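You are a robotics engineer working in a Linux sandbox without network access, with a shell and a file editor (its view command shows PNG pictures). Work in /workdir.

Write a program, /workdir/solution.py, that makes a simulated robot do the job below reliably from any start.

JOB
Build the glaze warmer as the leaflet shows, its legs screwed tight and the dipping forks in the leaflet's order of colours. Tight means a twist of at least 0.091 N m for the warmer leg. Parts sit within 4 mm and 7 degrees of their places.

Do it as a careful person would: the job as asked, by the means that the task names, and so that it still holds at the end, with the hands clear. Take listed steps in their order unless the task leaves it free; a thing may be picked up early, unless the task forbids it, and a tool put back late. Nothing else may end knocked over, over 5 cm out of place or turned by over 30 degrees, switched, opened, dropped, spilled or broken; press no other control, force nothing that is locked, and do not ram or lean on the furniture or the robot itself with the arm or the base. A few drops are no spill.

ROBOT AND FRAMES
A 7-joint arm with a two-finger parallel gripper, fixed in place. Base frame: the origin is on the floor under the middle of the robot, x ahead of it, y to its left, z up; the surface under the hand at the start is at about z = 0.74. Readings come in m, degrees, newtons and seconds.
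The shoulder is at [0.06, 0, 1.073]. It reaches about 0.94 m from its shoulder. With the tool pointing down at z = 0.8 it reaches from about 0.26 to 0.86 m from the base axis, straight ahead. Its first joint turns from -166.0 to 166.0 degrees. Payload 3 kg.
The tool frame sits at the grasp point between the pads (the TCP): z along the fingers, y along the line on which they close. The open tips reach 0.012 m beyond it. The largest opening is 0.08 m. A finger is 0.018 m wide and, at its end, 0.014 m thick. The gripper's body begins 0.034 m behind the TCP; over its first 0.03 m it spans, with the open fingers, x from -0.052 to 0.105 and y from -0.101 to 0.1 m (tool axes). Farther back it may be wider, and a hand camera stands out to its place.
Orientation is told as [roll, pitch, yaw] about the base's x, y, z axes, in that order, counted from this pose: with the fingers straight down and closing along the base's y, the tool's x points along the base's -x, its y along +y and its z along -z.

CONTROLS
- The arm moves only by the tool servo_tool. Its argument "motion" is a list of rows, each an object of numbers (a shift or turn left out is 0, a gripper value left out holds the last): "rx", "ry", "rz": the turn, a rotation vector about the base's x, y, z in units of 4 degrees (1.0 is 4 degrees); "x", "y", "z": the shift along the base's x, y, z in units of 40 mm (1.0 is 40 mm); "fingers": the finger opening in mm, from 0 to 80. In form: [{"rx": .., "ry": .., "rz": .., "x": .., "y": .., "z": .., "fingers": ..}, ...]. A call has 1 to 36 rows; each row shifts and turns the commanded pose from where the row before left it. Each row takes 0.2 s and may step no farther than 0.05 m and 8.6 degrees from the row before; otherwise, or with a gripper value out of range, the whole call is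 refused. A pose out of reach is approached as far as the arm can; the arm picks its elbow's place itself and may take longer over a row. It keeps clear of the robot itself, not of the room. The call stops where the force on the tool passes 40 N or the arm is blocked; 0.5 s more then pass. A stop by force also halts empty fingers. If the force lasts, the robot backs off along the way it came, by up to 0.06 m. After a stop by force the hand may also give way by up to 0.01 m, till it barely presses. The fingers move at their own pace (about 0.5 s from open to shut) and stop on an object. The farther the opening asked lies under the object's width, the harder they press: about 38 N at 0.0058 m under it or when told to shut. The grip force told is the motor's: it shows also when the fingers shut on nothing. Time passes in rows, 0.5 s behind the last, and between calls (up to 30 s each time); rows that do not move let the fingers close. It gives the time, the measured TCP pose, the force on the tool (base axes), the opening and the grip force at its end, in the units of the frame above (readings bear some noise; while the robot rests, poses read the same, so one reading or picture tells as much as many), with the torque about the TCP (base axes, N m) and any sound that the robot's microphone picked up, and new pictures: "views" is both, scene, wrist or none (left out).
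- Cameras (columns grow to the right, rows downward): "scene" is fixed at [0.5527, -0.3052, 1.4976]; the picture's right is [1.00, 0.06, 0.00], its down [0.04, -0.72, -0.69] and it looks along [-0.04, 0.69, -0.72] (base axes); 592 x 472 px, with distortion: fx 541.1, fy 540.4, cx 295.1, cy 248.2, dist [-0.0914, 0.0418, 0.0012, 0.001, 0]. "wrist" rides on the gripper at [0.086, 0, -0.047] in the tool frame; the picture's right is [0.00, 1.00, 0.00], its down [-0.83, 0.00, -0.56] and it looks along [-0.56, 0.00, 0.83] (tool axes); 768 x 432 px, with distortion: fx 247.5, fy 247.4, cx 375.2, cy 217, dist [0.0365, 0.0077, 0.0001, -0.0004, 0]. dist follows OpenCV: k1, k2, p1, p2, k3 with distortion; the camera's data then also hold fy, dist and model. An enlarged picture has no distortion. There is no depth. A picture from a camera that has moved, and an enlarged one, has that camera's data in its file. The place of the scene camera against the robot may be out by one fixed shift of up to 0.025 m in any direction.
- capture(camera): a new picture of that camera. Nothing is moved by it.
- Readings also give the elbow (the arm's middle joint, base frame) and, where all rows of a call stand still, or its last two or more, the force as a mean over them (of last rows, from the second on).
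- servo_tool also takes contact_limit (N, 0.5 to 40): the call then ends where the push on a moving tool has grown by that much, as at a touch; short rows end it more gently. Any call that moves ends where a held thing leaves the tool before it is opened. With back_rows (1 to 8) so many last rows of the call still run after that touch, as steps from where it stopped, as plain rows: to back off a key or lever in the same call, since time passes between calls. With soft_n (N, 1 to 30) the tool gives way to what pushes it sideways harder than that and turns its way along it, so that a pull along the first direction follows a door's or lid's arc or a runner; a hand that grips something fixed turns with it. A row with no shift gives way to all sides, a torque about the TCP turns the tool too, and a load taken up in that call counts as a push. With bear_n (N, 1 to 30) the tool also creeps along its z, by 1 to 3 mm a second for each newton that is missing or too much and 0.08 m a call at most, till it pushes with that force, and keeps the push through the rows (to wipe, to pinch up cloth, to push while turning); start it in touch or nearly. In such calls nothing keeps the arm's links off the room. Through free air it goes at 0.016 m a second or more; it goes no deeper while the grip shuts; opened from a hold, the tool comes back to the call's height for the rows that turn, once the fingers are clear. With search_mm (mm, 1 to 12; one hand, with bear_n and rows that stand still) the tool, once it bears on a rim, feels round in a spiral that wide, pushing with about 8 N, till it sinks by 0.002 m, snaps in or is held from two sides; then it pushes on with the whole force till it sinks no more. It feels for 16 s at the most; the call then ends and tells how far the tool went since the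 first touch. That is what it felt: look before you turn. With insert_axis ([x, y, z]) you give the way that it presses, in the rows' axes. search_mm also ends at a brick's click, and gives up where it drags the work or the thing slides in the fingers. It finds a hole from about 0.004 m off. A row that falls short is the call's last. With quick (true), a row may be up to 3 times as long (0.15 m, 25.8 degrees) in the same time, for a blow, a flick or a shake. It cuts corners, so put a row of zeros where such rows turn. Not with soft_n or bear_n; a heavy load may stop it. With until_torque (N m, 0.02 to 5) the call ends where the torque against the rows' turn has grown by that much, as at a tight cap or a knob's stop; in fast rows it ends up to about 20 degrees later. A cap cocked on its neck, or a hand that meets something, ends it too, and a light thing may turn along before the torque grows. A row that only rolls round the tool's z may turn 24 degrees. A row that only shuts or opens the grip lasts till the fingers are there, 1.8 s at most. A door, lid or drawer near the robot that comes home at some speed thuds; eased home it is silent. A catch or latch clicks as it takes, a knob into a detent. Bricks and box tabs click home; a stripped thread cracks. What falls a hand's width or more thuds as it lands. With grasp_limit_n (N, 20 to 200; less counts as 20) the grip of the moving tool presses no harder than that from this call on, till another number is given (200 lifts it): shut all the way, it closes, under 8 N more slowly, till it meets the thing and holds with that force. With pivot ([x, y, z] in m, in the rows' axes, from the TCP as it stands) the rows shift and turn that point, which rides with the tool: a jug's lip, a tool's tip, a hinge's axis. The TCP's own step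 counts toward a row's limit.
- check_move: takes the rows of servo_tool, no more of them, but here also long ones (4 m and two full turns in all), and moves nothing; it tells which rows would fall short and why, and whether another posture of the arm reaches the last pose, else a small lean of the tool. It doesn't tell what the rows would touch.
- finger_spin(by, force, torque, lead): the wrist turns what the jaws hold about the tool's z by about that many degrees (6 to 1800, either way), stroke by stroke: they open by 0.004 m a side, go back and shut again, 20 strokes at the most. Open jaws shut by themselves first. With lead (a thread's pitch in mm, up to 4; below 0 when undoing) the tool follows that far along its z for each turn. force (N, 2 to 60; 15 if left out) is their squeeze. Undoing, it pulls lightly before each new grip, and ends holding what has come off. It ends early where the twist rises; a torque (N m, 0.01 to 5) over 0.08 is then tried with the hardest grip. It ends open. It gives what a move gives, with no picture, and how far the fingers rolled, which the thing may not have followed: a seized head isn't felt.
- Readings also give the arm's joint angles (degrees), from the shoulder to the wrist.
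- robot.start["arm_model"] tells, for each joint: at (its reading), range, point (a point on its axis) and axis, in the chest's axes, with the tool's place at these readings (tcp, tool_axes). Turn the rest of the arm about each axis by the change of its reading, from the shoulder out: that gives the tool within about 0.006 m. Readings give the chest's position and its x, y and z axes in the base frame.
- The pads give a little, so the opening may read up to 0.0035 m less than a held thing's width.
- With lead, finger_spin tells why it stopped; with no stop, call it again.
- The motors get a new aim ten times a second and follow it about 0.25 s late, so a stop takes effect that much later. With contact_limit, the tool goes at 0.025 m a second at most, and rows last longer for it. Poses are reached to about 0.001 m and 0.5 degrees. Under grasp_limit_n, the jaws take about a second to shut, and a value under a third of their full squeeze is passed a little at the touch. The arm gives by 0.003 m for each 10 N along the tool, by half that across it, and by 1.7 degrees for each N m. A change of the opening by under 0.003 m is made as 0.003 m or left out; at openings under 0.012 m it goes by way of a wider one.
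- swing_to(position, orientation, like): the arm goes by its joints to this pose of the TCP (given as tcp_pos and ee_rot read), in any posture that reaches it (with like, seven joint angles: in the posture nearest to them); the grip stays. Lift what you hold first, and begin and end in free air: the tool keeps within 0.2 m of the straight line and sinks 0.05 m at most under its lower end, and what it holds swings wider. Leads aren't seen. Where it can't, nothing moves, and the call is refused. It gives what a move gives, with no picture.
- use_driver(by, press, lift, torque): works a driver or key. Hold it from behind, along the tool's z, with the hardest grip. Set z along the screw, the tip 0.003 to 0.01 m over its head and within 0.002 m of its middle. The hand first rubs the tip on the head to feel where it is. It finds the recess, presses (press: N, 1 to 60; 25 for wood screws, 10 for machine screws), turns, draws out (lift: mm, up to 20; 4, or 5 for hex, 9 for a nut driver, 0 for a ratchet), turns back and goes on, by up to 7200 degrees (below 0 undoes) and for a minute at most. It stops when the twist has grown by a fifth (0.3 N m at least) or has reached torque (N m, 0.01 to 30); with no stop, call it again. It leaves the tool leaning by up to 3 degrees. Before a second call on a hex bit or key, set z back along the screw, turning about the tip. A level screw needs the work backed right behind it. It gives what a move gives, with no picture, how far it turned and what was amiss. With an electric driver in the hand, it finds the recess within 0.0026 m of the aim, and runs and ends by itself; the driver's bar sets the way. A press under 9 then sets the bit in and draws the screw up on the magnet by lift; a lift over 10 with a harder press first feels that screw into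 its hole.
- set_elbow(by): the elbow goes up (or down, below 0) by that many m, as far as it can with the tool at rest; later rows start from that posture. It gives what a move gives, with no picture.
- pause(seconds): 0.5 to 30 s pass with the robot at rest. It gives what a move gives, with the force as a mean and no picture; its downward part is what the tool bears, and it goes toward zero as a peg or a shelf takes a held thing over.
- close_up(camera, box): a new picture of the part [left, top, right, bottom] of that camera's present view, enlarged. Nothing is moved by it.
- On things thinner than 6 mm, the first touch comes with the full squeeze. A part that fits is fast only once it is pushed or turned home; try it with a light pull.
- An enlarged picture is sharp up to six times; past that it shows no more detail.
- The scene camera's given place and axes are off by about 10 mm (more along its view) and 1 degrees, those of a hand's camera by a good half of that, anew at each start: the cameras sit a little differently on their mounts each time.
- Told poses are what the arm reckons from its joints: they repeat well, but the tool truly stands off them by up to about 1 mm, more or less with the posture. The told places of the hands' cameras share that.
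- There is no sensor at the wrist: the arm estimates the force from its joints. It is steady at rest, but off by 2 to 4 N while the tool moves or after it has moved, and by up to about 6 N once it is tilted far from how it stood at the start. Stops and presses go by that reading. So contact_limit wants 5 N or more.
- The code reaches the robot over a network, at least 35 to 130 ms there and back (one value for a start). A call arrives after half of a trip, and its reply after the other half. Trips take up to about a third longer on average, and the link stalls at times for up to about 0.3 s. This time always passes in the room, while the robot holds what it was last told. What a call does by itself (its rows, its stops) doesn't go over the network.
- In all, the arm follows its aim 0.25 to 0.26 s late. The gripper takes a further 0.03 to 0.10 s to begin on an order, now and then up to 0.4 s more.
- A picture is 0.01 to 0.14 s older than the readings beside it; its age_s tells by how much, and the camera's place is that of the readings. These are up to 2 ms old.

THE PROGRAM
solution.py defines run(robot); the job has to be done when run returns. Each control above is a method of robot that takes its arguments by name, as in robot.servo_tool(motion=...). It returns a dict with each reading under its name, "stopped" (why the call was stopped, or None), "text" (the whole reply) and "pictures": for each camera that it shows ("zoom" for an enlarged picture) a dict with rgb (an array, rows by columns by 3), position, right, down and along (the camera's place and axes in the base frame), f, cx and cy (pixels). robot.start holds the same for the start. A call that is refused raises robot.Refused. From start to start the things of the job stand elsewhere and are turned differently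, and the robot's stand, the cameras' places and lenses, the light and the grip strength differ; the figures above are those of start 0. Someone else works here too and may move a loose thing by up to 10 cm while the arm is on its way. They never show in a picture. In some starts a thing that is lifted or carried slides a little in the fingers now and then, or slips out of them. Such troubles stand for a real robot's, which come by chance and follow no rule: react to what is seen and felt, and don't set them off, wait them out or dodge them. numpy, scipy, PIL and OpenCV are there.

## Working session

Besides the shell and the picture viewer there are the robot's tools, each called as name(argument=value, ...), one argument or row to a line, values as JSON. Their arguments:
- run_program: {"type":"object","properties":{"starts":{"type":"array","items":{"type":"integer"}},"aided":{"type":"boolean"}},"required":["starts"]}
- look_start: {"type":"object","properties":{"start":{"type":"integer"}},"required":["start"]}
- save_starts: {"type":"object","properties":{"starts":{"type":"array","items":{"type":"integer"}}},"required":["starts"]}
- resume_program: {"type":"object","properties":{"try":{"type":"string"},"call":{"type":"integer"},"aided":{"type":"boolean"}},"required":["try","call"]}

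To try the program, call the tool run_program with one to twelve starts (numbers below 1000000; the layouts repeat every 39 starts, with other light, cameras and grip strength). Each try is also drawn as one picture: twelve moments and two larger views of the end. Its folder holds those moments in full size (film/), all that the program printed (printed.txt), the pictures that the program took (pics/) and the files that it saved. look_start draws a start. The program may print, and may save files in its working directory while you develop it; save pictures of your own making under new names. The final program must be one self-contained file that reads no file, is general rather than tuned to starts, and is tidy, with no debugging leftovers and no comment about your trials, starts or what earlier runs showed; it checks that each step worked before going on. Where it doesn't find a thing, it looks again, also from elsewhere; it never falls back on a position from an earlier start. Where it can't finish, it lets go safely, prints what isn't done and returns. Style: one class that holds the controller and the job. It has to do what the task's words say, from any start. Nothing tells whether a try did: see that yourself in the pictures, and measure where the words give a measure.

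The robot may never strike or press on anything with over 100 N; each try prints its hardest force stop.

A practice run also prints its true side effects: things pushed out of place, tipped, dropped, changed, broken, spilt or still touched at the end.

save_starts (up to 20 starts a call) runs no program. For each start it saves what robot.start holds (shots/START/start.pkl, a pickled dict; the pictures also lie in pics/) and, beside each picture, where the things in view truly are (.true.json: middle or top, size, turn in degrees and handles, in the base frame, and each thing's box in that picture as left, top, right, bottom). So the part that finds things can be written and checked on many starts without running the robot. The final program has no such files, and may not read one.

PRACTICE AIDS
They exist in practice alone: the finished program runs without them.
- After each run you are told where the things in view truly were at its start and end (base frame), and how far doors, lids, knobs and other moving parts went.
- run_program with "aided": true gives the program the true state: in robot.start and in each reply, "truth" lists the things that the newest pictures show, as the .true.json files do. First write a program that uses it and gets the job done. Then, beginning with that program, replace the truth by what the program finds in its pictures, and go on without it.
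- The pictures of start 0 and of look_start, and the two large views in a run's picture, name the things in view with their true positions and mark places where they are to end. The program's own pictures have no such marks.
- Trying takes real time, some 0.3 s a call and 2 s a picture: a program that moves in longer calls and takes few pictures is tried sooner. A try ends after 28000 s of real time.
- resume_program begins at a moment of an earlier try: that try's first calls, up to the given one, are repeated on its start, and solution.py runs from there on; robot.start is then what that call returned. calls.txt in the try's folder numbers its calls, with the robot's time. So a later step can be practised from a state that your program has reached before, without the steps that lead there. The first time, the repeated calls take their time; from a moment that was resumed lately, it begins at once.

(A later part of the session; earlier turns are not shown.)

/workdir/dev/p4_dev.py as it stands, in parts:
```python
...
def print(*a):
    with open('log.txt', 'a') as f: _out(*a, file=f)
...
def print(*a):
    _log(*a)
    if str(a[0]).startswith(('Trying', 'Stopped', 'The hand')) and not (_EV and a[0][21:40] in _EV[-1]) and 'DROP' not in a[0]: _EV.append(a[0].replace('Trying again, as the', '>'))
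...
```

run_program(
  starts=[120,121,123,125,126,127,128,129,130,131,132,133],
)

```text
start 120: the program ran to its end; ended at 928 s after 371 calls; force stops 0; side effects: none; picture: runs/035_start120/film.png
truly, at the start (base frame, m): warmer base middle [0.534, 0.35, 0.758], turned -45.0 degrees; candle holder middle [0.383, 0.549, 0.759], turned -11.0 degrees; tealight middle [0.322, 0.588, 0.758], turned -36.0 degrees; wind screen middle [0.343, 0.719, 0.766], turned -73.0 degrees; top plate middle [0.454, 0.628, 0.766], turned -45.0 degrees; glaze pot middle [0.838, 0.251, 0.775], turned -45.0 degrees; glaze pot lid middle [0.655, 0.464, 0.765], turned 66.0 degrees; dip cup middle [0.689, 0.238, 0.767], turned -102.0 degrees; dip cup middle [0.781, 0.159, 0.767], turned -45.0 degrees; blue dipping fork middle [0.702, 0.104, 0.811], turned -45.0 degrees; green dipping fork middle [0.638, 0.168, 0.811], turned -45.0 degrees; yellow dipping fork middle [0.734, 0.072, 0.811], turned -45.0 degrees; pink dipping fork middle [0.67, 0.136, 0.811], turned -45.0 degrees; warmer leg middle [0.256, 0.55, 0.798], turned -45.0 degrees; warmer leg middle [0.288, 0.518, 0.798], turned -45.0 degrees; warmer leg middle [0.32, 0.486, 0.798], turned -45.0 degrees
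truly, at the end (base frame, m): warmer base middle [0.534, 0.349, 0.758], turned -45.0 degrees; top plate middle [0.509, 0.374, 0.829], turned -45.0 degrees; glaze pot middle [0.478, 0.406, 0.842], turned -45.0 degrees; glaze pot lid middle [0.495, 0.388, 0.877], turned 111.0 degrees; dip cup middle [0.574, 0.263, 0.776], turned 161.0 degrees; dip cup middle [0.62, 0.31, 0.776], turned -60.0 degrees; blue dipping fork middle [0.52, 0.302, 0.83], turned -1.0 degrees; green dipping fork middle [0.54, 0.322, 0.83], turned -10.0 degrees; yellow dipping fork middle [0.56, 0.342, 0.83], turned -7.0 degrees; pink dipping fork middle [0.58, 0.361, 0.83], turned -9.0 degrees; warmer leg middle [0.434, 0.387, 0.799], turned 18.0 degrees; warmer leg middle [0.495, 0.327, 0.799], turned -20.0 degrees; warmer leg middle [0.555, 0.388, 0.799], turned -23.0 degrees; beech work board middle [0.573, 0.389, 0.745], turned -45.0 degrees; fork block middle [0.686, 0.121, 0.781], turned -45.0 degrees; warmer leaflet middle [0.826, 0.535, 0.873], turned -42.0 degrees
#173 search tealight | #314 yellow fork slipped out of the fingers (lift 90 way 0)

start 121: the program ran to its end; ended at 927 s after 367 calls; force stops 0; side effects: none; picture: runs/035_start121/film.png
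truly, at the start (base frame, m): warmer base middle [0.357, 0.385, 0.758], turned -45.0 degrees; candle holder middle [0.234, 0.531, 0.759], turned -69.0 degrees; tealight middle [0.154, 0.602, 0.758], turned -102.0 degrees; wind screen middle [0.191, 0.752, 0.766], turned 115.0 degrees; top plate middle [0.277, 0.663, 0.766], turned -45.0 degrees; glaze pot middle [0.703, 0.262, 0.775], turned 65.0 degrees; glaze pot lid middle [0.458, 0.522, 0.765], turned 97.0 degrees; dip cup middle [0.513, 0.245, 0.767], turned 134.0 degrees; dip cup middle [0.639, 0.15, 0.767], turned -70.0 degrees; blue dipping fork middle [0.525, 0.14, 0.811], turned -45.0 degrees; green dipping fork middle [0.461, 0.203, 0.811], turned -45.0 degrees; yellow dipping fork middle [0.557, 0.108, 0.811], turned -45.0 degrees; pink dipping fork middle [0.493, 0.171, 0.811], turned -45.0 degrees; warmer leg middle [0.08, 0.585, 0.798], turned -45.0 degrees; warmer leg middle [0.111, 0.553, 0.798], turned -45.0 degrees; warmer leg middle [0.143, 0.521, 0.798], turned -45.0 degrees
truly, at the end (base frame, m): warmer base middle [0.356, 0.384, 0.758], turned -44.0 degrees; wind screen middle [0.317, 0.42, 0.782], turned 60.0 degrees; top plate middle [0.331, 0.409, 0.829], turned -45.0 degrees; glaze pot middle [0.301, 0.442, 0.842], turned -49.0 degrees; glaze pot lid middle [0.317, 0.423, 0.877], turned 72.0 degrees; dip cup middle [0.397, 0.295, 0.776], turned 30.0 degrees; dip cup middle [0.444, 0.345, 0.776], turned -125.0 degrees; blue dipping fork middle [0.343, 0.337, 0.83], turned 10.0 degrees; green dipping fork middle [0.363, 0.356, 0.83], turned -1.0 degrees; yellow dipping fork middle [0.383, 0.376, 0.83], turned -10.0 degrees; pink dipping fork middle [0.403, 0.397, 0.83], turned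 -20.0 degrees; warmer leg middle [0.256, 0.421, 0.799], turned 17.0 degrees; warmer leg middle [0.316, 0.483, 0.799], turned 2.0 degrees; warmer leg middle [0.318, 0.361, 0.799], turned -18.0 degrees; warmer leg middle [0.378, 0.423, 0.799], turned -5.0 degrees; beech work board middle [0.396, 0.424, 0.745], turned -45.0 degrees
#211 search plate | #278 search lid | #357 doubt cup 0.48 1

start 123: the program ran to its end; ended at 945 s after 363 calls; force stops 0; side effects: none; picture: runs/035_start123/film.png
truly, at the start (base frame, m): warmer base middle [0.463, 0.35, 0.758], turned -45.0 degrees; candle holder middle [0.346, 0.502, 0.759], turned -45.0 degrees; tealight middle [0.262, 0.555, 0.758], turned 122.0 degrees; wind screen middle [0.276, 0.713, 0.766], turned -134.0 degrees; top plate middle [0.383, 0.628, 0.766], turned -45.0 degrees; glaze pot middle [0.841, 0.199, 0.775], turned 27.0 degrees; glaze pot lid middle [0.515, 0.493, 0.765], turned 109.0 degrees; dip cup middle [0.747, 0.099, 0.767], turned 56.0 degrees; dip cup middle [0.731, 0.28, 0.767], turned 121.0 degrees; blue dipping fork middle [0.631, 0.104, 0.811], turned -45.0 degrees; green dipping fork middle [0.567, 0.168, 0.811], turned -45.0 degrees; yellow dipping fork middle [0.663, 0.072, 0.811], turned -45.0 degrees; pink dipping fork middle [0.599, 0.136, 0.811], turned -45.0 degrees; warmer leg middle [0.186, 0.55, 0.798], turned -45.0 degrees; warmer leg middle [0.217, 0.518, 0.798], turned -45.0 degrees; warmer leg middle [0.249, 0.486, 0.798], turned -45.0 degrees
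truly, at the end (base frame, m): warmer base middle [0.462, 0.349, 0.758], turned -45.0 degrees; wind screen middle [0.422, 0.387, 0.782], turned -159.0 degrees; top plate middle [0.437, 0.373, 0.829], turned -45.0 degrees; glaze pot middle [0.405, 0.405, 0.842], turned -45.0 degrees; glaze pot lid middle [0.422, 0.387, 0.877], turned -56.0 degrees; dip cup middle [0.55, 0.309, 0.776], turned 72.0 degrees; dip cup middle [0.502, 0.262, 0.776], turned 36.0 degrees; blue dipping fork middle [0.449, 0.301, 0.83], turned 0.0 degrees; green dipping fork middle [0.469, 0.321, 0.83], turned -10.0 degrees; yellow dipping fork middle [0.488, 0.341, 0.83], turned -19.0 degrees; pink dipping fork middle [0.508, 0.361, 0.83], turned -10.0 degrees; warmer leg middle [0.362, 0.387, 0.799], turned 7.0 degrees; warmer leg middle [0.423, 0.448, 0.799], turned -7.0 degrees; warmer leg middle [0.424, 0.326, 0.799], turned -15.0 degrees; warmer leg middle [0.484, 0.388, 0.799], turned -13.0 degrees; beech work board middle [0.502, 0.389, 0.745], turned -45.0 degrees
#209 search plate

start 125: the program ran to its end; ended at 920 s after 374 calls; force stops 0; side effects: none; picture: runs/035_start125/film.png
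truly, at the start (base frame, m): warmer base middle [0.463, 0.353, 0.758], turned -43.0 degrees; candle holder middle [0.3, 0.555, 0.759], turned 116.0 degrees; tealight middle [0.255, 0.705, 0.758], turned 123.0 degrees; wind screen middle [0.206, 0.64, 0.766], turned 58.0 degrees; top plate middle [0.373, 0.628, 0.766], turned -43.0 degrees; glaze pot middle [0.797, 0.262, 0.775], turned 140.0 degrees; glaze pot lid middle [0.587, 0.43, 0.765], turned -143.0 degrees; dip cup middle [0.643, 0.239, 0.767], turned -43.0 degrees; dip cup middle [0.769, 0.125, 0.767], turned 120.0 degrees; blue dipping fork middle [0.639, 0.113, 0.811], turned -43.0 degrees; green dipping fork middle [0.573, 0.175, 0.811], turned -43.0 degrees; yellow dipping fork middle [0.672, 0.083, 0.811], turned -43.0 degrees; pink dipping fork middle [0.606, 0.144, 0.811], turned -43.0 degrees; warmer leg middle [0.179, 0.544, 0.798], turned -43.0 degrees; warmer leg middle [0.211, 0.513, 0.798], turned -43.0 degrees; warmer leg middle [0.244, 0.482, 0.798], turned -43.0 degrees
truly, at the end (base frame, m): warmer base middle [0.462, 0.353, 0.758], turned -43.0 degrees; top plate middle [0.435, 0.377, 0.829], turned -43.0 degrees; glaze pot middle [0.404, 0.407, 0.842], turned -44.0 degrees; glaze pot lid middle [0.422, 0.389, 0.877], turned -167.0 degrees; dip cup middle [0.504, 0.266, 0.776], turned -128.0 degrees; dip cup middle [0.55, 0.317, 0.776], turned 118.0 degrees; blue dipping fork middle [0.45, 0.305, 0.83], turned 3.0 degrees; green dipping fork middle [0.469, 0.326, 0.83], turned -7.0 degrees; yellow dipping fork middle [0.487, 0.347, 0.83], turned -5.0 degrees; pink dipping fork middle [0.507, 0.367, 0.83], turned -6.0 degrees; warmer leg middle [0.361, 0.388, 0.799], turned 10.0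 degrees; warmer leg middle [0.419, 0.451, 0.799], turned -20.0 degrees; warmer leg middle [0.424, 0.329, 0.799], turned -30.0 degrees; warmer leg middle [0.482, 0.392, 0.799], turned -28.0 degrees; beech work board middle [0.5, 0.394, 0.745], turned -43.0 degrees; fork block middle [0.622, 0.129, 0.781], turned -43.0 degrees
#268 lid slipped out of the fingers (lift 102 way 1)

start 126: the program ran to its end; ended at 1166 s after 443 calls; force stops 0; side effects: none; picture: runs/035_start126/film.png
truly, at the start (base frame, m): warmer base middle [0.472, 0.415, 0.758], turned 135.0 degrees; candle holder middle [0.257, 0.753, 0.759], turned -45.0 degrees; tealight middle [0.32, 0.803, 0.758], turned 130.0 degrees; wind screen middle [0.308, 0.684, 0.766], turned -12.0 degrees; top plate middle [0.421, 0.739, 0.766], turned -47.0 degrees; glaze pot middle [0.822, 0.351, 0.775], turned 36.0 degrees; glaze pot lid middle [0.59, 0.583, 0.765], turned 140.0 degrees; dip cup middle [0.675, 0.326, 0.767], turned -47.0 degrees; dip cup middle [0.734, 0.261, 0.767], turned -47.0 degrees; blue dipping fork middle [0.653, 0.208, 0.811], turned -47.0 degrees; green dipping fork middle [0.591, 0.274, 0.811], turned -47.0 degrees; yellow dipping fork middle [0.684, 0.176, 0.811], turned -47.0 degrees; pink dipping fork middle [0.622, 0.241, 0.811], turned -47.0 degrees; warmer leg middle [0.221, 0.667, 0.798], turned -47.0 degrees; warmer leg middle [0.252, 0.634, 0.798], turned -47.0 degrees; warmer leg middle [0.283, 0.601, 0.798], turned -47.0 degrees
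truly, at the end (base frame, m): warmer base middle [0.471, 0.413, 0.758], turned 134.0 degrees; wind screen middle [0.509, 0.374, 0.782], turned -38.0 degrees; top plate middle [0.496, 0.387, 0.829], turned 135.0 degrees; glaze pot middle [0.527, 0.356, 0.842], turned 135.0 degrees; glaze pot lid middle [0.508, 0.373, 0.877], turned 136.0 degrees; dip cup middle [0.432, 0.502, 0.776], turned 47.0 degrees; dip cup middle [0.382, 0.454, 0.776], turned 118.0 degrees; blue dipping fork middle [0.484, 0.457, 0.83], turned 7.0 degrees; green dipping fork middle [0.463, 0.438, 0.83], turned 6.0 degrees; yellow dipping fork middle [0.444, 0.418, 0.83], turned -23.0 degrees; pink dipping fork middle [0.424, 0.398, 0.83], turned -23.0 degrees; warmer leg middle [0.448, 0.375, 0.799], turned -1.0 degrees; warmer leg middle [0.51, 0.435, 0.799], turned -14.0 degrees; warmer leg middle [0.508, 0.313, 0.799], turned -105.0 degrees; warmer leg middle [0.57, 0.373, 0.799], turned -66.0 degrees; beech work board middle [0.533, 0.497, 0.745], turned -47.0 degrees
#215 detour tealight | #314 detour pot | #431 doubt cup 0.85 5 | #432 doubt pot 0.55 4 | #432 doubt pot 0.69 6

start 127: the program ran to its end; ended at 949 s after 379 calls; force stops 0; side effects: none; picture: runs/035_start127/film.png
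truly, at the start (base frame, m): warmer base middle [0.493, 0.325, 0.758], turned -45.0 degrees; candle holder middle [0.377, 0.478, 0.759], turned -45.0 degrees; tealight middle [0.325, 0.513, 0.758], turned 132.0 degrees; wind screen middle [0.306, 0.675, 0.766], turned 58.0 degrees; top plate middle [0.415, 0.603, 0.766], turned -45.0 degrees; glaze pot middle [0.74, 0.284, 0.775], turned -76.0 degrees; glaze pot lid middle [0.617, 0.394, 0.765], turned -179.0 degrees; dip cup middle [0.796, 0.177, 0.767], turned -48.0 degrees; dip cup middle [0.762, 0.092, 0.767], turned -46.0 degrees; blue dipping fork middle [0.66, 0.078, 0.811], turned -45.0 degrees; green dipping fork middle [0.596, 0.142, 0.811], turned -45.0 degrees; yellow dipping fork middle [0.691, 0.046, 0.811], turned -45.0 degrees; pink dipping fork middle [0.628, 0.11, 0.811], turned -45.0 degrees; warmer leg middle [0.217, 0.526, 0.798], turned -45.0 degrees; warmer leg middle [0.248, 0.494, 0.798], turned -45.0 degrees; warmer leg middle [0.28, 0.462, 0.798], turned -45.0 degrees
truly, at the end (base frame, m): warmer base middle [0.493, 0.324, 0.758], turned -45.0 degrees; top plate middle [0.468, 0.349, 0.829], turned -46.0 degrees; glaze pot middle [0.437, 0.38, 0.842], turned -44.0 degrees; glaze pot lid middle [0.455, 0.362, 0.877], turned 57.0 degrees; dip cup middle [0.532, 0.237, 0.776], turned -93.0 degrees; dip cup middle [0.58, 0.284, 0.776], turned -111.0 degrees; blue dipping fork middle [0.479, 0.276, 0.83], turned 0.0 degrees; green dipping fork middle [0.498, 0.296, 0.83], turned -10.0 degrees; yellow dipping fork middle [0.518, 0.316, 0.83], turned -11.0 degrees; pink dipping fork middle [0.539, 0.335, 0.83], turned -10.0 degrees; warmer leg middle [0.394, 0.363, 0.799], turned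 20.0 degrees; warmer leg middle [0.455, 0.424, 0.799], turned -29.0 degrees; warmer leg middle [0.454, 0.302, 0.799], turned -37.0 degrees; warmer leg middle [0.515, 0.363, 0.799], turned -35.0 degrees; beech work board middle [0.532, 0.364, 0.745], turned -45.0 degrees; fork block middle [0.644, 0.094, 0.781], turned -45.0 degrees
#189 screen slipped out of the fingers (lift 106 way 0)

start 128: the program ran to its end; ended at 1025 s after 408 calls; force stops 0; side effects: none; picture: runs/035_start128/film.png
truly, at the start (base frame, m): warmer base middle [0.561, 0.381, 0.758], turned -46.0 degrees; candle holder middle [0.448, 0.536, 0.759], turned -46.0 degrees; tealight middle [0.359, 0.621, 0.758], turned 42.0 degrees; wind screen middle [0.304, 0.685, 0.766], turned -32.0 degrees; top plate middle [0.487, 0.661, 0.766], turned -46.0 degrees; glaze pot middle [0.915, 0.294, 0.775], turned 158.0 degrees; glaze pot lid middle [0.69, 0.456, 0.765], turned 33.0 degrees; dip cup middle [0.735, 0.257, 0.767], turned -46.0 degrees; dip cup middle [0.784, 0.196, 0.767], turned -11.0 degrees; blue dipping fork middle [0.724, 0.132, 0.811], turned -46.0 degrees; green dipping fork middle [0.662, 0.197, 0.811], turned -46.0 degrees; yellow dipping fork middle [0.755, 0.1, 0.811], turned -46.0 degrees; pink dipping fork middle [0.693, 0.164, 0.811], turned -46.0 degrees; warmer leg middle [0.288, 0.587, 0.798], turned -46.0 degrees; warmer leg middle [0.319, 0.554, 0.798], turned -46.0 degrees; warmer leg middle [0.35, 0.522, 0.798], turned -46.0 degrees
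truly, at the end (base frame, m): warmer base middle [0.56, 0.38, 0.758], turned -46.0 degrees; top plate middle [0.534, 0.406, 0.829], turned -46.0 degrees; glaze pot middle [0.503, 0.439, 0.842], turned -46.0 degrees; glaze pot lid middle [0.521, 0.42, 0.877], turned 7.0 degrees; dip cup middle [0.598, 0.293, 0.776], turned 158.0 degrees; dip cup middle [0.648, 0.339, 0.776], turned -37.0 degrees; blue dipping fork middle [0.545, 0.334, 0.83], turned 14.0 degrees; green dipping fork middle [0.565, 0.355, 0.83], turned -3.0 degrees; yellow dipping fork middle [0.585, 0.374, 0.83], turned -20.0 degrees; pink dipping fork middle [0.606, 0.392, 0.83], turned -12.0 degrees; warmer leg middle [0.461, 0.42, 0.799], turned 17.0 degrees; warmer leg middle [0.522, 0.48, 0.799], turned -16.0 degrees; warmer leg middle [0.521, 0.358, 0.799], turned -24.0 degrees; warmer leg middle [0.582, 0.418, 0.799], turned -22.0 degrees; beech work board middle [0.601, 0.419, 0.745], turned -46.0 degrees; fork block middle [0.708, 0.15, 0.781], turned -46.0 degrees
#204 plate slipped out of the fingers (lift 98 way 0) | #261 detour pot | #271 pot slid [3. 0. 2.] [ 0.  3. -1.] sh0.83 lift 47 way 15 | #317 blue fork slipped out of the fingers (lift 91 way 1)

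start 129: the program ran to its end; ended at 917 s after 356 calls; force stops 0; side effects: none; picture: runs/035_start129/film.png
truly, at the start (base frame, m): warmer base middle [0.499, 0.456, 0.758], turned -45.0 degrees; candle holder middle [0.246, 0.727, 0.759], turned 83.0 degrees; tealight middle [0.343, 0.622, 0.758], turned 123.0 degrees; wind screen middle [0.284, 0.797, 0.766], turned -47.0 degrees; top plate middle [0.419, 0.734, 0.766], turned -45.0 degrees; glaze pot middle [0.775, 0.423, 0.775], turned -62.0 degrees; glaze pot lid middle [0.59, 0.591, 0.765], turned 29.0 degrees; dip cup middle [0.675, 0.336, 0.767], turned -45.0 degrees; dip cup middle [0.757, 0.238, 0.767], turned 71.0 degrees; blue dipping fork middle [0.666, 0.21, 0.811], turned -45.0 degrees; green dipping fork middle [0.603, 0.274, 0.811], turned -45.0 degrees; yellow dipping fork middle [0.698, 0.179, 0.811], turned -45.0 degrees; pink dipping fork middle [0.635, 0.242, 0.811], turned -45.0 degrees; warmer leg middle [0.221, 0.656, 0.798], turned -45.0 degrees; warmer leg middle [0.253, 0.624, 0.798], turned -45.0 degrees; warmer leg middle [0.285, 0.592, 0.798], turned -45.0 degrees
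truly, at the end (base frame, m): warmer base middle [0.499, 0.456, 0.758], turned -45.0 degrees; top plate middle [0.474, 0.482, 0.829], turned -45.0 degrees; glaze pot middle [0.444, 0.514, 0.842], turned -45.0 degrees; glaze pot lid middle [0.461, 0.496, 0.877], turned -126.0 degrees; dip cup middle [0.537, 0.369, 0.776], turned 170.0 degrees; dip cup middle [0.585, 0.416, 0.776], turned -3.0 degrees; blue dipping fork middle [0.485, 0.41, 0.83], turned 0.0 degrees; green dipping fork middle [0.505, 0.43, 0.83], turned 0.0 degrees; yellow dipping fork middle [0.525, 0.449, 0.83], turned -20.0 degrees; pink dipping fork middle [0.545, 0.469, 0.83], turned -21.0 degrees; warmer leg middle [0.399, 0.495, 0.799], turned 12.0 degrees; warmer leg middle [0.46, 0.556, 0.799], turned -8.0 degrees; warmer leg middle [0.46, 0.434, 0.799], turned -10.0 degrees; warmer leg middle [0.521, 0.495, 0.799], turned -14.0 degrees; beech work board middle [0.538, 0.495, 0.745], turned -45.0 degrees; fork block middle [0.651, 0.226, 0.781], turned -45.0 degrees

start 130: the program ran to its end; ended at 1035 s after 425 calls; force stops 0; side effects: none; picture: runs/035_start130/film.png
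truly, at the start (base frame, m): warmer base middle [0.492, 0.388, 0.758], turned -44.0 degrees; candle holder middle [0.33, 0.747, 0.759], turned 146.0 degrees; tealight middle [0.321, 0.573, 0.758], turned -118.0 degrees; wind screen middle [0.26, 0.651, 0.766], turned -44.0 degrees; top plate middle [0.41, 0.665, 0.766], turned -44.0 degrees; glaze pot middle [0.826, 0.279, 0.775], turned -31.0 degrees; glaze pot lid middle [0.623, 0.492, 0.765], turned -128.0 degrees; dip cup middle [0.67, 0.27, 0.767], turned -44.0 degrees; dip cup middle [0.741, 0.2, 0.767], turned -44.0 degrees; blue dipping fork middle [0.662, 0.144, 0.811], turned -44.0 degrees; green dipping fork middle [0.598, 0.207, 0.811], turned -44.0 degrees; yellow dipping fork middle [0.694, 0.113, 0.811], turned -44.0 degrees; pink dipping fork middle [0.63, 0.176, 0.811], turned -44.0 degrees; warmer leg middle [0.213, 0.585, 0.798], turned -44.0 degrees; warmer leg middle [0.245, 0.554, 0.798], turned -44.0 degrees; warmer leg middle [0.277, 0.522, 0.798], turned -44.0 degrees
truly, at the end (base frame, m): warmer base middle [0.491, 0.387, 0.758], turned -43.0 degrees; top plate middle [0.465, 0.411, 0.829], turned -44.0 degrees; glaze pot middle [0.434, 0.442, 0.842], turned -44.0 degrees; glaze pot lid middle [0.451, 0.424, 0.877], turned -152.0 degrees; dip cup middle [0.533, 0.3, 0.776], turned 161.0 degrees; dip cup middle [0.579, 0.349, 0.776], turned -112.0 degrees; blue dipping fork middle [0.479, 0.339, 0.83], turned 1.0 degrees; green dipping fork middle [0.499, 0.36, 0.83], turned -9.0 degrees; yellow dipping fork middle [0.518, 0.38, 0.83], turned -17.0 degrees; pink dipping fork middle [0.537, 0.4, 0.83], turned -18.0 degrees; warmer leg middle [0.391, 0.423, 0.799], turned 0.0 degrees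; warmer leg middle [0.45, 0.485, 0.799], turned -20.0 degrees; warmer leg middle [0.453, 0.364, 0.799], turned -29.0 degrees; warmer leg middle [0.512, 0.426, 0.799], turned 56.0 degrees; beech work board middle [0.531, 0.427, 0.745], turned -44.0 degrees; fork block middle [0.646, 0.16, 0.781], turned -44.0 degrees
#35 leg slipped out of the fingers (lift 22 way 216) | #156 leg slid [ 1. -0. 10.] [-0.  0.  0.] sh0.96 lift 12 way 1 | #158 leg slid [-11.  -0. -11.] [ -0. -11.   0.] sh0.49 lift 33 way 228 | #160 leg slid [-4.  1. 21.] [-0.  0.  0.] sh0.48 lift 9 way 240 | #162 leg slid [-12.  -1.  -2.] [  1. -10.  -0.] sh0.78 lift 13 way 228 | #165 search leg | #170 search leg | #173 leg slid [ 0. -1.  0.] [1. 0. 0.] sh0.66 lift 17 way 242 | #175 search leg | #178 leg slid [-3. -1.  8.] [ 0. -0. -0.] sh0.72 lift 10 way 240 | #263 plate slid [ 0. -0.  1.] [-1. -4.  0.] sh0.91 lift 88 way 259 | #290 cup is not where it was (lift 0 way 0)

start 131: the program ran to its end; ended at 912 s after 361 calls; force stops 0; side effects: none; picture: runs/035_start131/film.png
truly, at the start (base frame, m): warmer base middle [0.499, 0.315, 0.758], turned -45.0 degrees; candle holder middle [0.339, 0.519, 0.759], turned 121.0 degrees; tealight middle [0.166, 0.54, 0.758], turned -44.0 degrees; wind screen middle [0.287, 0.666, 0.766], turned 71.0 degrees; top plate middle [0.419, 0.593, 0.766], turned -45.0 degrees; glaze pot middle [0.82, 0.241, 0.775], turned -131.0 degrees; glaze pot lid middle [0.561, 0.45, 0.765], turned 130.0 degrees; dip cup middle [0.675, 0.194, 0.767], turned -45.0 degrees; dip cup middle [0.797, 0.087, 0.767], turned 37.0 degrees; blue dipping fork middle [0.666, 0.069, 0.811], turned -45.0 degrees; green dipping fork middle [0.603, 0.133,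 0.811], turned -45.0 degrees; yellow dipping fork middle [0.698, 0.037, 0.811], turned -45.0 degrees; pink dipping fork middle [0.635, 0.101, 0.811], turned -45.0 degrees; warmer leg middle [0.221, 0.514, 0.798], turned -45.0 degrees; warmer leg middle [0.253, 0.483, 0.798], turned -45.0 degrees; warmer leg middle [0.285, 0.451, 0.798], turned -45.0 degrees
truly, at the end (base frame, m): warmer base middle [0.499, 0.313, 0.758], turned -45.0 degrees; top plate middle [0.473, 0.338, 0.829], turned -44.0 degrees; glaze pot middle [0.441, 0.369, 0.842], turned -44.0 degrees; glaze pot lid middle [0.459, 0.351, 0.877], turned -24.0 degrees; dip cup middle [0.538, 0.227, 0.776], turned 161.0 degrees; dip cup middle [0.587, 0.275, 0.776], turned -18.0 degrees; blue dipping fork middle [0.486, 0.266, 0.83], turned 1.0 degrees; green dipping fork middle [0.505, 0.286, 0.83], turned -10.0 degrees; yellow dipping fork middle [0.525, 0.305, 0.83], turned -9.0 degrees; pink dipping fork middle [0.544, 0.325, 0.83], turned -9.0 degrees; warmer leg middle [0.399, 0.351, 0.799], turned 18.0 degrees; warmer leg middle [0.459, 0.412, 0.799], turned -29.0 degrees; warmer leg middle [0.46, 0.291, 0.799], turned -39.0 degrees; warmer leg middle [0.52, 0.352, 0.799], turned -37.0 degrees; beech work board middle [0.538, 0.353, 0.745], turned -45.0 degrees; fork block middle [0.651, 0.085, 0.781], turned -45.0 degrees
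#226 cup slid [-0.  3.  4.] [-0.  0.  0.] sh0.93 lift 28 way 138

start 132: the program ran to its end; ended at 906 s after 360 calls; force stops 0; side effects: none; picture: runs/035_start132/film.png
truly, at the start (base frame, m): warmer base middle [0.387, 0.348, 0.758], turned -46.0 degrees; candle holder middle [0.227, 0.699, 0.759], turned 136.0 degrees; tealight middle [0.283, 0.476, 0.758], turned 136.0 degrees; wind screen middle [0.137, 0.637, 0.766], turned 152.0 degrees; top plate middle [0.31, 0.627, 0.766], turned -46.0 degrees; glaze pot middle [0.772, 0.216, 0.775], turned 132.0 degrees; glaze pot lid middle [0.515, 0.423, 0.765], turned 150.0 degrees; dip cup middle [0.567, 0.243, 0.767], turned 49.0 degrees; dip cup middle [0.658, 0.127, 0.767], turned -68.0 degrees; blue dipping fork middle [0.553, 0.101, 0.811], turned -46.0 degrees; green dipping fork middle [0.49, 0.165, 0.811], turned -46.0 degrees; yellow dipping fork middle [0.585, 0.069, 0.811], turned -46.0 degrees; pink dipping fork middle [0.522, 0.133, 0.811], turned -46.0 degrees; warmer leg middle [0.112, 0.55, 0.798], turned -46.0 degrees; warmer leg middle [0.143, 0.518, 0.798], turned -46.0 degrees; warmer leg middle [0.175, 0.486, 0.798], turned -46.0 degrees
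truly, at the end (base frame, m): warmer base middle [0.387, 0.347, 0.758], turned -45.0 degrees; top plate middle [0.362, 0.372, 0.829], turned -47.0 degrees; glaze pot middle [0.331, 0.405, 0.842], turned -47.0 degrees; glaze pot lid middle [0.348, 0.386, 0.877], turned 134.0 degrees; dip cup middle [0.425, 0.259, 0.776], turned -26.0 degrees; dip cup middle [0.475, 0.306, 0.776], turned -63.0 degrees; blue dipping fork middle [0.371, 0.3, 0.83], turned 7.0 degrees; green dipping fork middle [0.392, 0.319, 0.83], turned -1.0 degrees; yellow dipping fork middle [0.412, 0.338, 0.83], turned -12.0 degrees; pink dipping fork middle [0.432, 0.358, 0.83], turned -23.0 degrees; warmer leg middle [0.288, 0.386, 0.799], turned 12.0 degrees; warmer leg middle [0.349, 0.447, 0.799], turned -5.0 degrees; warmer leg middle [0.348, 0.325, 0.799], turned -24.0 degrees; warmer leg middle [0.409, 0.385, 0.799], turned -11.0 degrees; beech work board middle [0.427, 0.387, 0.745], turned -46.0 degrees; fork block middle [0.537, 0.117, 0.781], turned -46.0 degrees

start 133: the program ran to its end; ended at 910 s after 354 calls; force stops 0; side effects: none; picture: runs/035_start133/film.png
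truly, at the start (base frame, m): warmer base middle [0.428, 0.385, 0.758], turned -45.0 degrees; candle holder middle [0.301, 0.529, 0.759], turned -127.0 degrees; tealight middle [0.228, 0.725, 0.758], turned 171.0 degrees; wind screen middle [0.198, 0.651, 0.766], turned -45.0 degrees; top plate middle [0.348, 0.663, 0.766], turned -45.0 degrees; glaze pot middle [0.746, 0.242, 0.775], turned 132.0 degrees; glaze pot lid middle [0.451, 0.54, 0.765], turned 135.0 degrees; dip cup middle [0.675, 0.346, 0.767], turned 68.0 degrees; dip cup middle [0.608, 0.294, 0.767], turned 152.0 degrees; blue dipping fork middle [0.596, 0.14, 0.811], turned -45.0 degrees; green dipping fork middle [0.532, 0.203, 0.811], turned -45.0 degrees; yellow dipping fork middle [0.628, 0.108, 0.811], turned -45.0 degrees; pink dipping fork middle [0.564, 0.171, 0.811], turned -45.0 degrees; warmer leg middle [0.15, 0.585, 0.798], turned -45.0 degrees; warmer leg middle [0.182, 0.553, 0.798], turned -45.0 degrees; warmer leg middle [0.214, 0.521, 0.798], turned -45.0 degrees
truly, at the end (base frame, m): warmer base middle [0.428, 0.385, 0.758], turned -45.0 degrees; wind screen middle [0.388, 0.424, 0.782], turned -80.0 degrees; top plate middle [0.402, 0.411, 0.829], turned -45.0 degrees; glaze pot middle [0.371, 0.442, 0.842], turned -46.0 degrees; glaze pot lid middle [0.388, 0.424, 0.877], turned -20.0 degrees; dip cup middle [0.515, 0.346, 0.776], turned 4.0 degrees; dip cup middle [0.467, 0.298, 0.776], turned 66.0 degrees; blue dipping fork middle [0.413, 0.339, 0.83], turned 0.0 degrees; green dipping fork middle [0.433, 0.359, 0.83], turned 0.0 degrees; yellow dipping fork middle [0.453, 0.379, 0.83], turned -10.0 degrees; pink dipping fork middle [0.473, 0.398, 0.83], turned -21.0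 degrees; warmer leg middle [0.328, 0.423, 0.799], turned 13.0 degrees; warmer leg middle [0.388, 0.484, 0.799], turned -7.0 degrees; warmer leg middle [0.389, 0.363, 0.799], turned -11.0 degrees; warmer leg middle [0.449, 0.424, 0.799], turned -15.0 degrees; beech work board middle [0.467, 0.424, 0.745], turned -45.0 degrees
```

```bash
cd /workdir/dev; cat truth.py; ls ../runs/035_start121; grep -E "pot|lid" ../runs/035_start121/log.txt | grep -v SURVEY | cut -c1-200; for f in ../runs/035*/log.txt; do echo -n "$(grep -c 'finger_spin.*STOP.*torque' $f) "; done
```

```text
import json,numpy as np
def truth(i):
    T={}
    for c in ('scene','wrist'):
        for t in json.load(open(f'/workdir/shots/{i%39}/pics/000_{c}.true.json'))['things']:
            T[(t['name'],tuple(t['centre']))]=t
    return list(T.values())
calls.txt
film
film.png
log.txt
o035_leg.jpg
o037_leg.jpg
o067_leg.jpg
o097_leg.jpg
o099_leg.jpg
o129_leg.jpg
o159_holder.jpg
o161_holder.jpg
o177_tealight.jpg
o193_screen.jpg
o209_plate.jpg
o225_cup.jpg
o241_cup.jpg
o243_cup.jpg
o259_pot.jpg
o261_pot.jpg
o276_lid.jpg
o281_lid.jpg
o296_blue_fork.jpg
o298_blue_fork.jpg
o314_green_fork.jpg
o330_yellow_fork.jpg
o346_pink_fork.jpg
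o357_doubt.jpg
pics
printed.txt
snaps.pkl
solution.py
  detect pot ['[714.  284.6 748.1] yaw 65.6 lean 0.0']
  detect lid ['[459.6 522.6 746.7] yaw 0.0 lean 0.0']
FIT pot real 497s
  plan pot 3 pick [73.55 -0.    0.  ] put [-36.64  -0.     0.  ] at z 40 odd 0.0 w 75
  take pot at [714.  284.6 748.1] yaw 65.6 lean 0.0
  settle pot share 0.95 shift [-1.09  2.19  0.85]
  CONFIRM pot share 0.95 off [-1.04 -0.31  0.66] lean 0.4 dyaw 0.2 misfit 1.5
FIT lid real 516s
  plan lid 1 pick [80. -0.  0.] put [54.65 -0.    0.  ] at z 27 odd 0.0 w 15
  take lid at [459.6 522.6 746.7] yaw 0.0 lean 0.0
  settle lid share 0.92 shift [-1.67  1.55  2.26]
  support pot n 104 share 0.83 shift [-0.5   1.76 -1.54] dyaw 0.31; held-seat [ 0.61 -0.9  23.01] lean 0.18
  support pot n 103 share 0.77 shift [-0.83 -0.15  0.71] dyaw 0.24; held-seat [ 1.55  0.42 19.45] lean 0.16
  CONFIRM lid share 0.91 off [-0.72  0.22 -0.01] lean 0.2 dyaw 0.0 misfit 0.8
FIT pot real 637s
  CONFIRM pot share 0.78 off [-0.03 -2.27  0.29] lean 0.2 dyaw -1.8 misfit 3.6
FIT lid real 638s
  CONFIRM lid share 0.91 off [-1.3  -2.02 -0.21] lean 0.1 dyaw 0.0 misfit 2.5
EVENTS #211 search plate | #278 search lid | #357 doubt cup 0.48 1
4 4 4 4 4 4 4 4 4 4 4 4 
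```

```bash
cd /workdir/runs; cat 035_start121/printed.txt | cut -c1-300 | head; grep -n -A42 "^FIT pot real 497" 035_start121/log.txt | cut -c1-230
```

```text
#211 search plate | #278 search lid | #357 doubt cup 0.48 1
405:FIT pot real 497s
406-  plan pot 3 pick [73.55 -0.    0.  ] put [-36.64  -0.     0.  ] at z 40 odd 0.0 w 75
407-  take pot at [714.  284.6 748.1] yaw 65.6 lean 0.0
408-   #249 t738 servo_tool 1 {} -> [445.2 343.7 849.1] [0.3, 10.0, -4.9] F[0.4, 0.5, -2.0] T[0.07, 0.04, -0.07] w60.4
409-   #250 t742 servo_tool 17 {} -> [714.6 284.9 837.9] [-0.1, -0.1, 73.6] F[0.5, 0.8, -1.8] T[0.17, 0.16, 0.0] w80.2
410-   #251 close_up {'camera': 'wrist', 'box': [39, 0, 727, 387]}
411-  settle pot share 0.95 shift [-1.09  2.19  0.85]
412-   #252 t743 servo_tool 1 {} -> [713.4 287.2 820.7] [-0.1, -0.1, 72.6] F[0.6, 1.1, -0.1] T[0.01, 0.15, -0.03] w80.2
413-   #253 t745 servo_tool 8 {'contact_limit': 8} -> [712.2 286.3 788.5] [-0.1, -0.1, 72.6] F[-0.4, -0.3, 1.6] T[0.19, 0.02, 0.08] w80.2
414-   #254 t747 servo_tool 1 {} -> [712.1 286.3 788.5] [0.0, -0.1, 72.6] F[-0.2, 1.9, 0.8] T[-0.02, -0.01, 0.05] w74.5
415-   #255 t748 servo_tool 4 {} -> [711.8 286.3 800.1] [0.0, -0.1, 72.6] F[-1.1, 1.6, -2.1] T[0.01, -0.14, -0.04] w74.5
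416-   #256 t750 servo_tool 4 {} -> [712.3 285.3 895.4] [0.0, -0.1, 72.6] F[-1.4, 1.1, -2.9] T[-0.08, -0.11, 0.05] w74.5
417-   #257 close_up {'camera': 'wrist', 'box': [32, 36, 723, 425]}
418-  grip share 0.93 [-0.86  1.03 39.82] axis [-0.24  0.13]
419-  took True
420-   #258 t756 servo_tool 23 {} -> [316.7 424.8 884.6] [0.0, -0.2, -37.2] F[-0.1, 0.4, -1.6] T[-0.03, 0.05, -0.04] w74.5
421-   #259 close_up {'camera': 'wrist', 'box': [36, 37, 727, 425]}
422-  grip share 0.92 [ 0.05  2.09 39.74] axis [-0.35  0.24]
423-  support plate n 82 share 0.95 shift [-0.06 -0.6   0.02] dyaw -0.95; held-seat [-0.68  2.87 29.52] lean 0.28
424-   #260 t757 servo_tool 1 {} -> [317.8 422.  885.6] [0.5, 0.1, -37.7] F[0.0, 0.6, -2.5] T[-0.03, 0.09, 0.06] w74.5
425-   #261 close_up {'camera': 'wrist', 'box': [41, 34, 732, 423]}
426-  grip share 0.92 [ 0.09  2.26 39.66] axis [-0.27  0.29]
427-  support plate n 80 share 0.95 shift [-0.   -0.16  0.48] dyaw 0.24; held-seat [ 0.53  0.79 30.16] lean 0.42
428-  goal [317.27 421.21 855.44]
429-   #262 t759 servo_tool 4 {'contact_limit': 7} -> [317.1 421.1 872.5] [0.4, 0.1, -37.6] F[0.9, 0.4, -1.5] T[0.02, 0.17, 0.03] w74.5
430-   #263 t763 servo_tool 13 {'contact_limit': 7} -> [317.4 421.2 855.4] [0.1, 0.1, -37.6] F[0.4, 0.8, 0.3] T[-0.03, 0.07, -0.12] w74.5 STOP stopped in row 13: the force on the tool changed by as much as was asked; the commanded
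431-   #264 t764 servo_tool 1 {} -> [317.3 421.2 855.4] [0.4, -0.3, -38.1] F[-1.3, 0.3, 0.8] T[0.08, -0.09, -0.12] w80.2
432-   #265 t764 servo_tool 2 {} -> [316.9 420.9 905.4] [0.4, -0.3, -38.1] F[0.2, -0.1, -2.3] T[0.12, 0.12, -0.02] w80.2
433-   #266 close_up {'camera': 'wrist', 'box': [83, 0, 683, 338]}
434-  CONFIRM pot share 0.95 off [-1.04 -0.31  0.66] lean 0.4 dyaw 0.2 misfit 1.5
435-FIT lid real 516s
436-  plan lid 1 pick [80. -0.  0.] put [54.65 -0.    0.  ] at z 27 odd 0.0 w 15
437-  take lid at [459.6 522.6 746.7] yaw 0.0 lean 0.0
438-   #267 t771 servo_tool 27 {} -> [459.1 523.1 817.5] [0.1, 0.4, 80.0] F[-0.3, -0.3, 0.0] T[0.04, 0.19, 0.01] w24.7
439-   #268 close_up {'camera': 'wrist', 'box': [206, 148, 547, 339]}
440-  settle lid share 0.92 shift [-1.67  1.55  2.26]
441-   #269 t772 servo_tool 1 {} -> [459.1 524.1 802.3] [0.2, -0.2, 80.0] F[0.6, 1.2, 0.0] T[-0.14, 0.14, -0.05] w24.7
442-   #270 t774 servo_tool 7 {'contact_limit': 8} -> [457.3 524.  775.7] [-0.3, -0.2, 80.0] F[-0.9, 1.0, 0.7] T[0.04, -0.04, 0.09] w24.7
443-   #271 t775 servo_tool 1 {} -> [457.9 523.8 776.2] [-0.2, -0.2, 80.0] F[1.2, -1.0, 0.7] T[0.31, 0.08, 0.04] w15.2
444-   #272 t776 servo_tool 4 {} -> [457.8 523.6 788. ] [-0.3, -0.2, 80.0] F[-0.2, 1.3, -2.8] T[-0.13, 0.06, -0.1] w15.2
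445-   #273 t778 servo_tool 5 {} -> [457.1 523.6 908.3] [-0.3, -0.2, 80.0] F[1.2, 1.5, -1.9] T[-0.01, 0.21, -0.15] w15.2
446-   #274 close_up {'camera': 'wrist', 'box': [171, 181, 583, 412]}
447-  grip share 1.00 [-0.13  1.03 27.53] axis [-0.3  -0.09]
```

```bash
cd /workdir/runs; for d in 030* 031* 035*; do echo -n "$d: "; grep "CONFIRM pot" $d/log.txt | awk '{for(i=1;i<=NF;i++) if($i=="dyaw") printf "%s ", $(i+1)}'; grep -c "search lid" $d/log.txt; done | paste - - - | column -t -s$'\t'
```

```text
bash: column: command not found
```

```bash
cd /workdir/runs; for d in 030* 031* 035*; do echo -n "$d: "; grep "CONFIRM pot" $d/log.txt | awk '{for(i=1;i<=NF;i++) if($i=="dyaw") printf "%s ", $(i+1)}'; grep -c "search lid" $d/log.txt; done | paste - - -; sed -n 448,470p 035_start121/log.txt | cut -c1-230; grep -n -A32 "^FIT plate" 035_start121/log.txt | head -34 | tail -22 | cut -c1-230; grep CAL 035_start121/log.txt
```

```text
030_start100: -1.0 -0.9 0	030_start102: 0.7 -0.5 0	030_start155: 0.0 -0.5 0
030_start88: -0.4 -0.5 0	030_start91: 0.2 0.1 0	030_start92: 0.3 -0.1 0
030_start93: -1.1 -0.5 0	030_start94: 0.1 -0.5 0	030_start95: 0.6 0.3 0
030_start96: 0.3 -0.5 0	030_start97: 0.8 -0.4 0	030_start98: 1.1 0.0 0
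031_start103: -0.2 -0.3 0	031_start104: -0.5 -0.3 0	031_start106: 0.1 -0.5 0
031_start109: 0.2 -0.5 0	031_start110: -2.3 -0.5 0	031_start111: 0.2 -0.5 0
031_start112: -0.3 0.4 0	031_start113: 0.5 -0.4 0	031_start114: -0.2 -0.2 0
031_start117: 0.3 -0.3 0	031_start118: -0.3 -0.2 -0.2 -0.1 0	031_start119: -0.7 -0.6 0
035_start120: 0.1 -0.9 0	035_start121: 0.2 -1.8 1	035_start123: 0.3 -0.7 0
035_start125: -1.1 -0.3 0	035_start126: -0.0 -0.1 -0.0 -0.1 0	035_start127: 1.4 0.3 0
035_start128: 0.2 -0.4 0	035_start129: -0.4 -0.5 0	035_start130: -0.0 -0.7 0
035_start131: -0.0 0.4 0	035_start132: -1.0 -0.5 0	035_start133: -1.0 -0.4 0
  took True
   #275 t780 servo_tool 7 {} -> [319.7 423.2 908.3] [0.1, -0.4, 54.9] F[-0.1, 0.7, -1.8] T[0.03, -0.05, 0.13] w15.2
   #276 close_up {'camera': 'wrist', 'box': [171, 176, 589, 411]}
  grip share 0.98 [-0.22  1.23 27.51] axis [-0.45 -0.07]
  support pot n 104 share 0.83 shift [-0.5   1.76 -1.54] dyaw 0.31; held-seat [ 0.61 -0.9  23.01] lean 0.18
  goal [319.09 424.1  885.29]
   #277 t782 servo_tool 4 {'contact_limit': 7} -> [318.4 424.  894.6] [0.1, -0.4, 55.0] F[0.2, 1.4, -0.1] T[0.07, -0.12, 0.14] w15.2
   #278 t785 servo_tool 8 {'contact_limit': 7} -> [320.  423.6 887.5] [0.0, -0.4, 55.0] F[-0.7, 0.0, -0.1] T[0.13, -0.1, -0.06] w15.2 STOP stopped in row 8: the force on the tool changed by as much as was asked; the commanded pose
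   #279 t802 servo_tool 2 {'bear_n': 8, 'search_mm': 3, 'insert_axis': [0, 0, -1]} -> [318.1 426.1 887.3] [0.0, -0.3, 55.2] F[-2.0, -3.9, 6.9] T[0.06, 0.11, -0.14] w15.2
      TEXT mean force: [-1.14, 0.33, 6.45] | the tool went since the first touch: [-0.0019, 0.0021, -0.0001]
   #280 t803 servo_tool 3 {} -> [319.6 424.7 907.1] [0.0, -0.3, 55.7] F[0.2, -0.6, -1.7] T[-0.02, 0.1, -0.13] w15.2
   #281 close_up {'camera': 'wrist', 'box': [173, 178, 588, 411]}
  grip share 0.98 [-0.21  0.83 27.62] axis [-0.45 -0.04]
  support pot n 103 share 0.77 shift [-0.83 -0.15  0.71] dyaw 0.24; held-seat [ 1.55  0.42 19.45] lean 0.16
  goal [318.05 424.28 887.65]
   #282 t805 servo_tool 3 {'contact_limit': 7} -> [318.5 424.5 896.1] [0.0, -0.4, 55.7] F[-0.6, 1.1, -2.4] T[-0.1, 0.01, -0.02] w15.2
   #283 t807 servo_tool 7 {'contact_limit': 7} -> [318.  424.7 887.4] [0.0, -0.4, 55.7] F[-1.1, 1.5, 0.2] T[-0.08, -0.04, -0.08] w15.2 STOP stopped in row 7: the force on the tool changed by as much as was asked; the commanded pos
   #284 t808 servo_tool 1 {} -> [318.  424.6 887.3] [0.0, -0.4, 55.7] F[-0.9, 1.5, 0.0] T[-0.05, 0.0, -0.07] w21.3
   #285 t809 servo_tool 2 {} -> [317.4 424.4 930.1] [0.0, -0.4, 55.7] F[-1.4, 2.5, -0.6] T[-0.22, -0.07, -0.13] w21.3
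   #286 close_up {'camera': 'wrist', 'box': [236, 148, 519, 307]}
  CONFIRM lid share 0.91 off [-0.72  0.22 -0.01] lean 0.2 dyaw 0.0 misfit 0.8
FIT blue fork real 569s
  plan blue fork 1 pick [ 0. -0.  0.] put [54.65 -0.    0.  ] at z 92 odd 0.0 w 14
334-   #207 close_up {'camera': 'wrist', 'box': [0, 22, 691, 410]}
335-  grip share 0.99 [ -0.62 -43.17  -0.08] axis [-0.28  0.18]
336-  took True
337-   #208 t681 servo_tool 10 {} -> [287.  393.1 856.2] [0.2, -0.1, 134.5] F[-0.9, 0.7, -3.1] T[0.07, 0.18, 0.0] w24.7
338-   #209 close_up {'camera': 'wrist', 'box': [0, 22, 691, 410]}
339-  grip share 0.98 [ -0.59 -43.18  -0.42] axis [-0.23  0.2 ]
340-  support base n 0 share 0.00 shift [0. 0. 0.] dyaw 0.00; held-seat [ 0.37 -0.41 27.15] lean 0.13
341-  goal [286.63 393.51 829.05]
342-   #210 t682 servo_tool 4 {'contact_limit': 7} -> [285.7 393.8 843. ] [0.2, -0.1, 134.5] F[-0.4, 0.2, -2.0] T[0.19, 0.24, -0.01] w24.7
343-   #211 t684 servo_tool 11 {'contact_limit': 7} -> [286.  393.1 838.9] [0.1, -0.1, 134.6] F[-0.8, -2.0, 0.6] T[0.24, 0.18, 0.02] w24.7 STOP stopped in row 5: the force on the tool changed by as much as was asked; the commanded
344-   #212 t687 servo_tool 2 {'bear_n': 8, 'search_mm': 3, 'insert_axis': [0, 0, -1]} -> [286.  392.3 829.7] [-0.1, 0.7, 135.0] F[0.1, -0.6, -0.6] T[0.2, 0.1, 0.05] w24.7 STOP stopped in row 2: it sank and bears again, or is held
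345-      TEXT mean force: [-0.97, -2.34, 4.16] | the tool went since the first touch: [-0.0002, -0.0008, -0.0089] | stopped in row 2: it sank and bears again, or is held from two sides; the commanded pose is now the measured one
346-   #213 t689 servo_tool 1 {} -> [286.1 392.3 829.7] [-0.1, 0.7, 135.0] F[0.9, -0.3, -0.4] T[0.18, 0.12, 0.04] w31.5
347-   #214 t690 servo_tool 2 {} -> [286.3 391.9 868.8] [-0.1, 0.7, 135.0] F[-0.2, 1.5, 0.0] T[-0.02, -0.04, -0.19] w31.5
348-   #215 close_up {'camera': 'wrist', 'box': [0, 0, 664, 373]}
349-  CONFIRM plate share 0.99 off [-0.87 -0.92  0.16] lean 0.1 dyaw -0.1 misfit 1.4
350-FIT cup real 463s
351-  plan cup 17 pick [210. -10.   0.] put [104.8 -10.    0. ] at z 34 odd 0.0 w 54
352-  take cup at [513.1 247.6 747.6] yaw 0.0 lean 0.0
353-   #216 t695 servo_tool 18 {} -> [513.  248.6 822.5] [0.0, -10.1, -149.8] F[0.0, 0.0, -1.2] T[-0.03, -0.07, -0.02] w63.8
354-   #217 close_up {'camera': 'wrist', 'box': [230, 144, 528, 312]}
--
CAL True mount [-0.32 -0.26  5.73] [ 0.49 -0.52  0.25] base [318.7 425.2 764.3] yaw -45.5 lean 0.0 slate [122.5 123.7 121.3]
```

```bash
cd /workdir/dev; cat > z1.py <<'EOF'
import glob,re,numpy as np,collections
D=collections.defaultdict(list); S=[]
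for f in sorted(glob.glob('/workdir/runs/03[015]_*/log.txt')+glob.glob('/workdir/runs/028_*/log.txt')):
    L=open(f).read().splitlines(); name=None
    bz=float(re.search(r'CAL True.*base \[(.*?)\]',open(f).read())[1].split()[2])
    D['basez'].append(bz-766)
    for i,l in enumerate(L):
        if l.startswith('FIT'): name=l.split(' real')[0].split()[-1]
        if l.startswith('  goal'):
            gz=float(l[l.index('[')+1:-1].split()[2]); z=None; j=i+1
            while 'contact_limit' in L[j]: z=float(re.search(r'-> \[(.*?)\]',L[j])[1].split()[2]); j+=1
            if z is None: continue
            D[name].append(z-gz)
            if 'search' in L[j]:
                z2=float(re.search(r'-> \[(.*?)\]',L[j+1])[1].split()[2]); S.append((f.split('/')[3],name,round(z-gz,1),round(z2-gz,1),round(bz-766,1)))
for k,v in D.items(): print(k,len(v),np.percentile(v,[0,2,25,50,75,98,100]).round(1))
for s in S: print(s)
EOF
python3 z1.py
```

```text
Traceback (most recent call last):
  File "/workdir/dev/z1.py", line 15, in <module>
    z2=float(re.search(r'-> \[(.*?)\]',L[j+1])[1].split()[2]); S.append((f.split('/')[3],name,round(z-gz,1),round(z2-gz,1),round(bz-766,1)))
             ~~~~~~~~~~~~~~~~~~~~~~~~~~~~~~~~~^^^
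TypeError: 'NoneType' object is not subscriptable
```

```bash
cd /workdir/dev; sed -i "s/z2=float(re.search(r'-> \\\\\[(.\*?)\\\\\]',L\[j+1\])/z2=float(re.search(r'-> \\\\[(.*?)\\\\]',L[j+('!!' in L[j])])/" z1.py; grep -n z2= z1.py; python3 z1.py
```

```text
15:                z2=float(re.search(r'-> \[(.*?)\]',L[j+('!!' in L[j])])[1].split()[2]); S.append((f.split('/')[3],name,round(z-gz,1),round(z2-gz,1),round(bz-766,1)))
basez 48 [-2.  -1.9 -1.2 -0.8 -0.4  0.3  0.4]
leg 199 [-1.4 -0.8 -0.1  0.1  0.2  1.8  8.7]
holder 48 [-1.  -0.8 -0.4 -0.2  0.1  0.8  2.2]
tealight 49 [-2.7 -2.4 -0.8 -0.1  0.6  2.2  2.2]
screen 50 [-0.5 -0.5 -0.   0.1  0.2  0.5  1. ]
plate 48 [-0.5 -0.5  0.   0.2  0.4  9.4  9.9]
cup 116 [-0.8 -0.5 -0.1  0.1  0.3  1.3  8.6]
pot 54 [-0.3 -0.3  0.2  0.4  0.6  1.4  1.4]
lid 47 [-0.8 -0.6 -0.4 -0.3 -0.2  0.7  2.2]
fork 185 [-0.9 -0.3  0.3  0.5  0.8 53.1 54.1]
('028_start78', 'leg', 1.8, -1.2, -0.9)
('028_start78', 'fork', 54.1, -0.6, -0.9)
('028_start78', 'fork', 54.1, -0.8, -0.9)
('028_start79', 'cup', 8.0, 5.5, -0.4)
('028_start82', 'plate', 8.6, 0.8, -0.4)
('028_start84', 'holder', 2.2, -0.3, -0.6)
('030_start100', 'fork', 53.2, -1.8, -0.4)
('030_start100', 'fork', 50.0, -4.1, -0.4)
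('030_start96', 'leg', 2.4, 0.5, -1.8)
('030_start96', 'tealight', 2.2, 1.8, -1.8)
('031_start112', 'plate', 7.6, -1.0, 0.0)
('031_start112', 'fork', 53.1, -1.9, 0.0)
('031_start112', 'fork', 52.1, -1.9, 0.0)
('031_start112', 'fork', 52.5, -2.6, 0.0)
('031_start112', 'fork', 53.6, -1.3, 0.0)
('031_start114', 'cup', 8.6, 1.9, -0.6)
('035_start120', 'tealight', 2.2, -1.3, 0.1)
('035_start121', 'plate', 9.9, 0.7, -1.7)
('035_start121', 'lid', 2.2, 2.0, -1.7)
('035_start123', 'plate', 9.4, 0.4, -0.6)
('035_start130', 'leg', 8.7, 7.6, -1.1)
('035_start130', 'leg', 6.8, 5.2, -1.1)
('035_start130', 'leg', 7.4, 4.4, -1.1)
```

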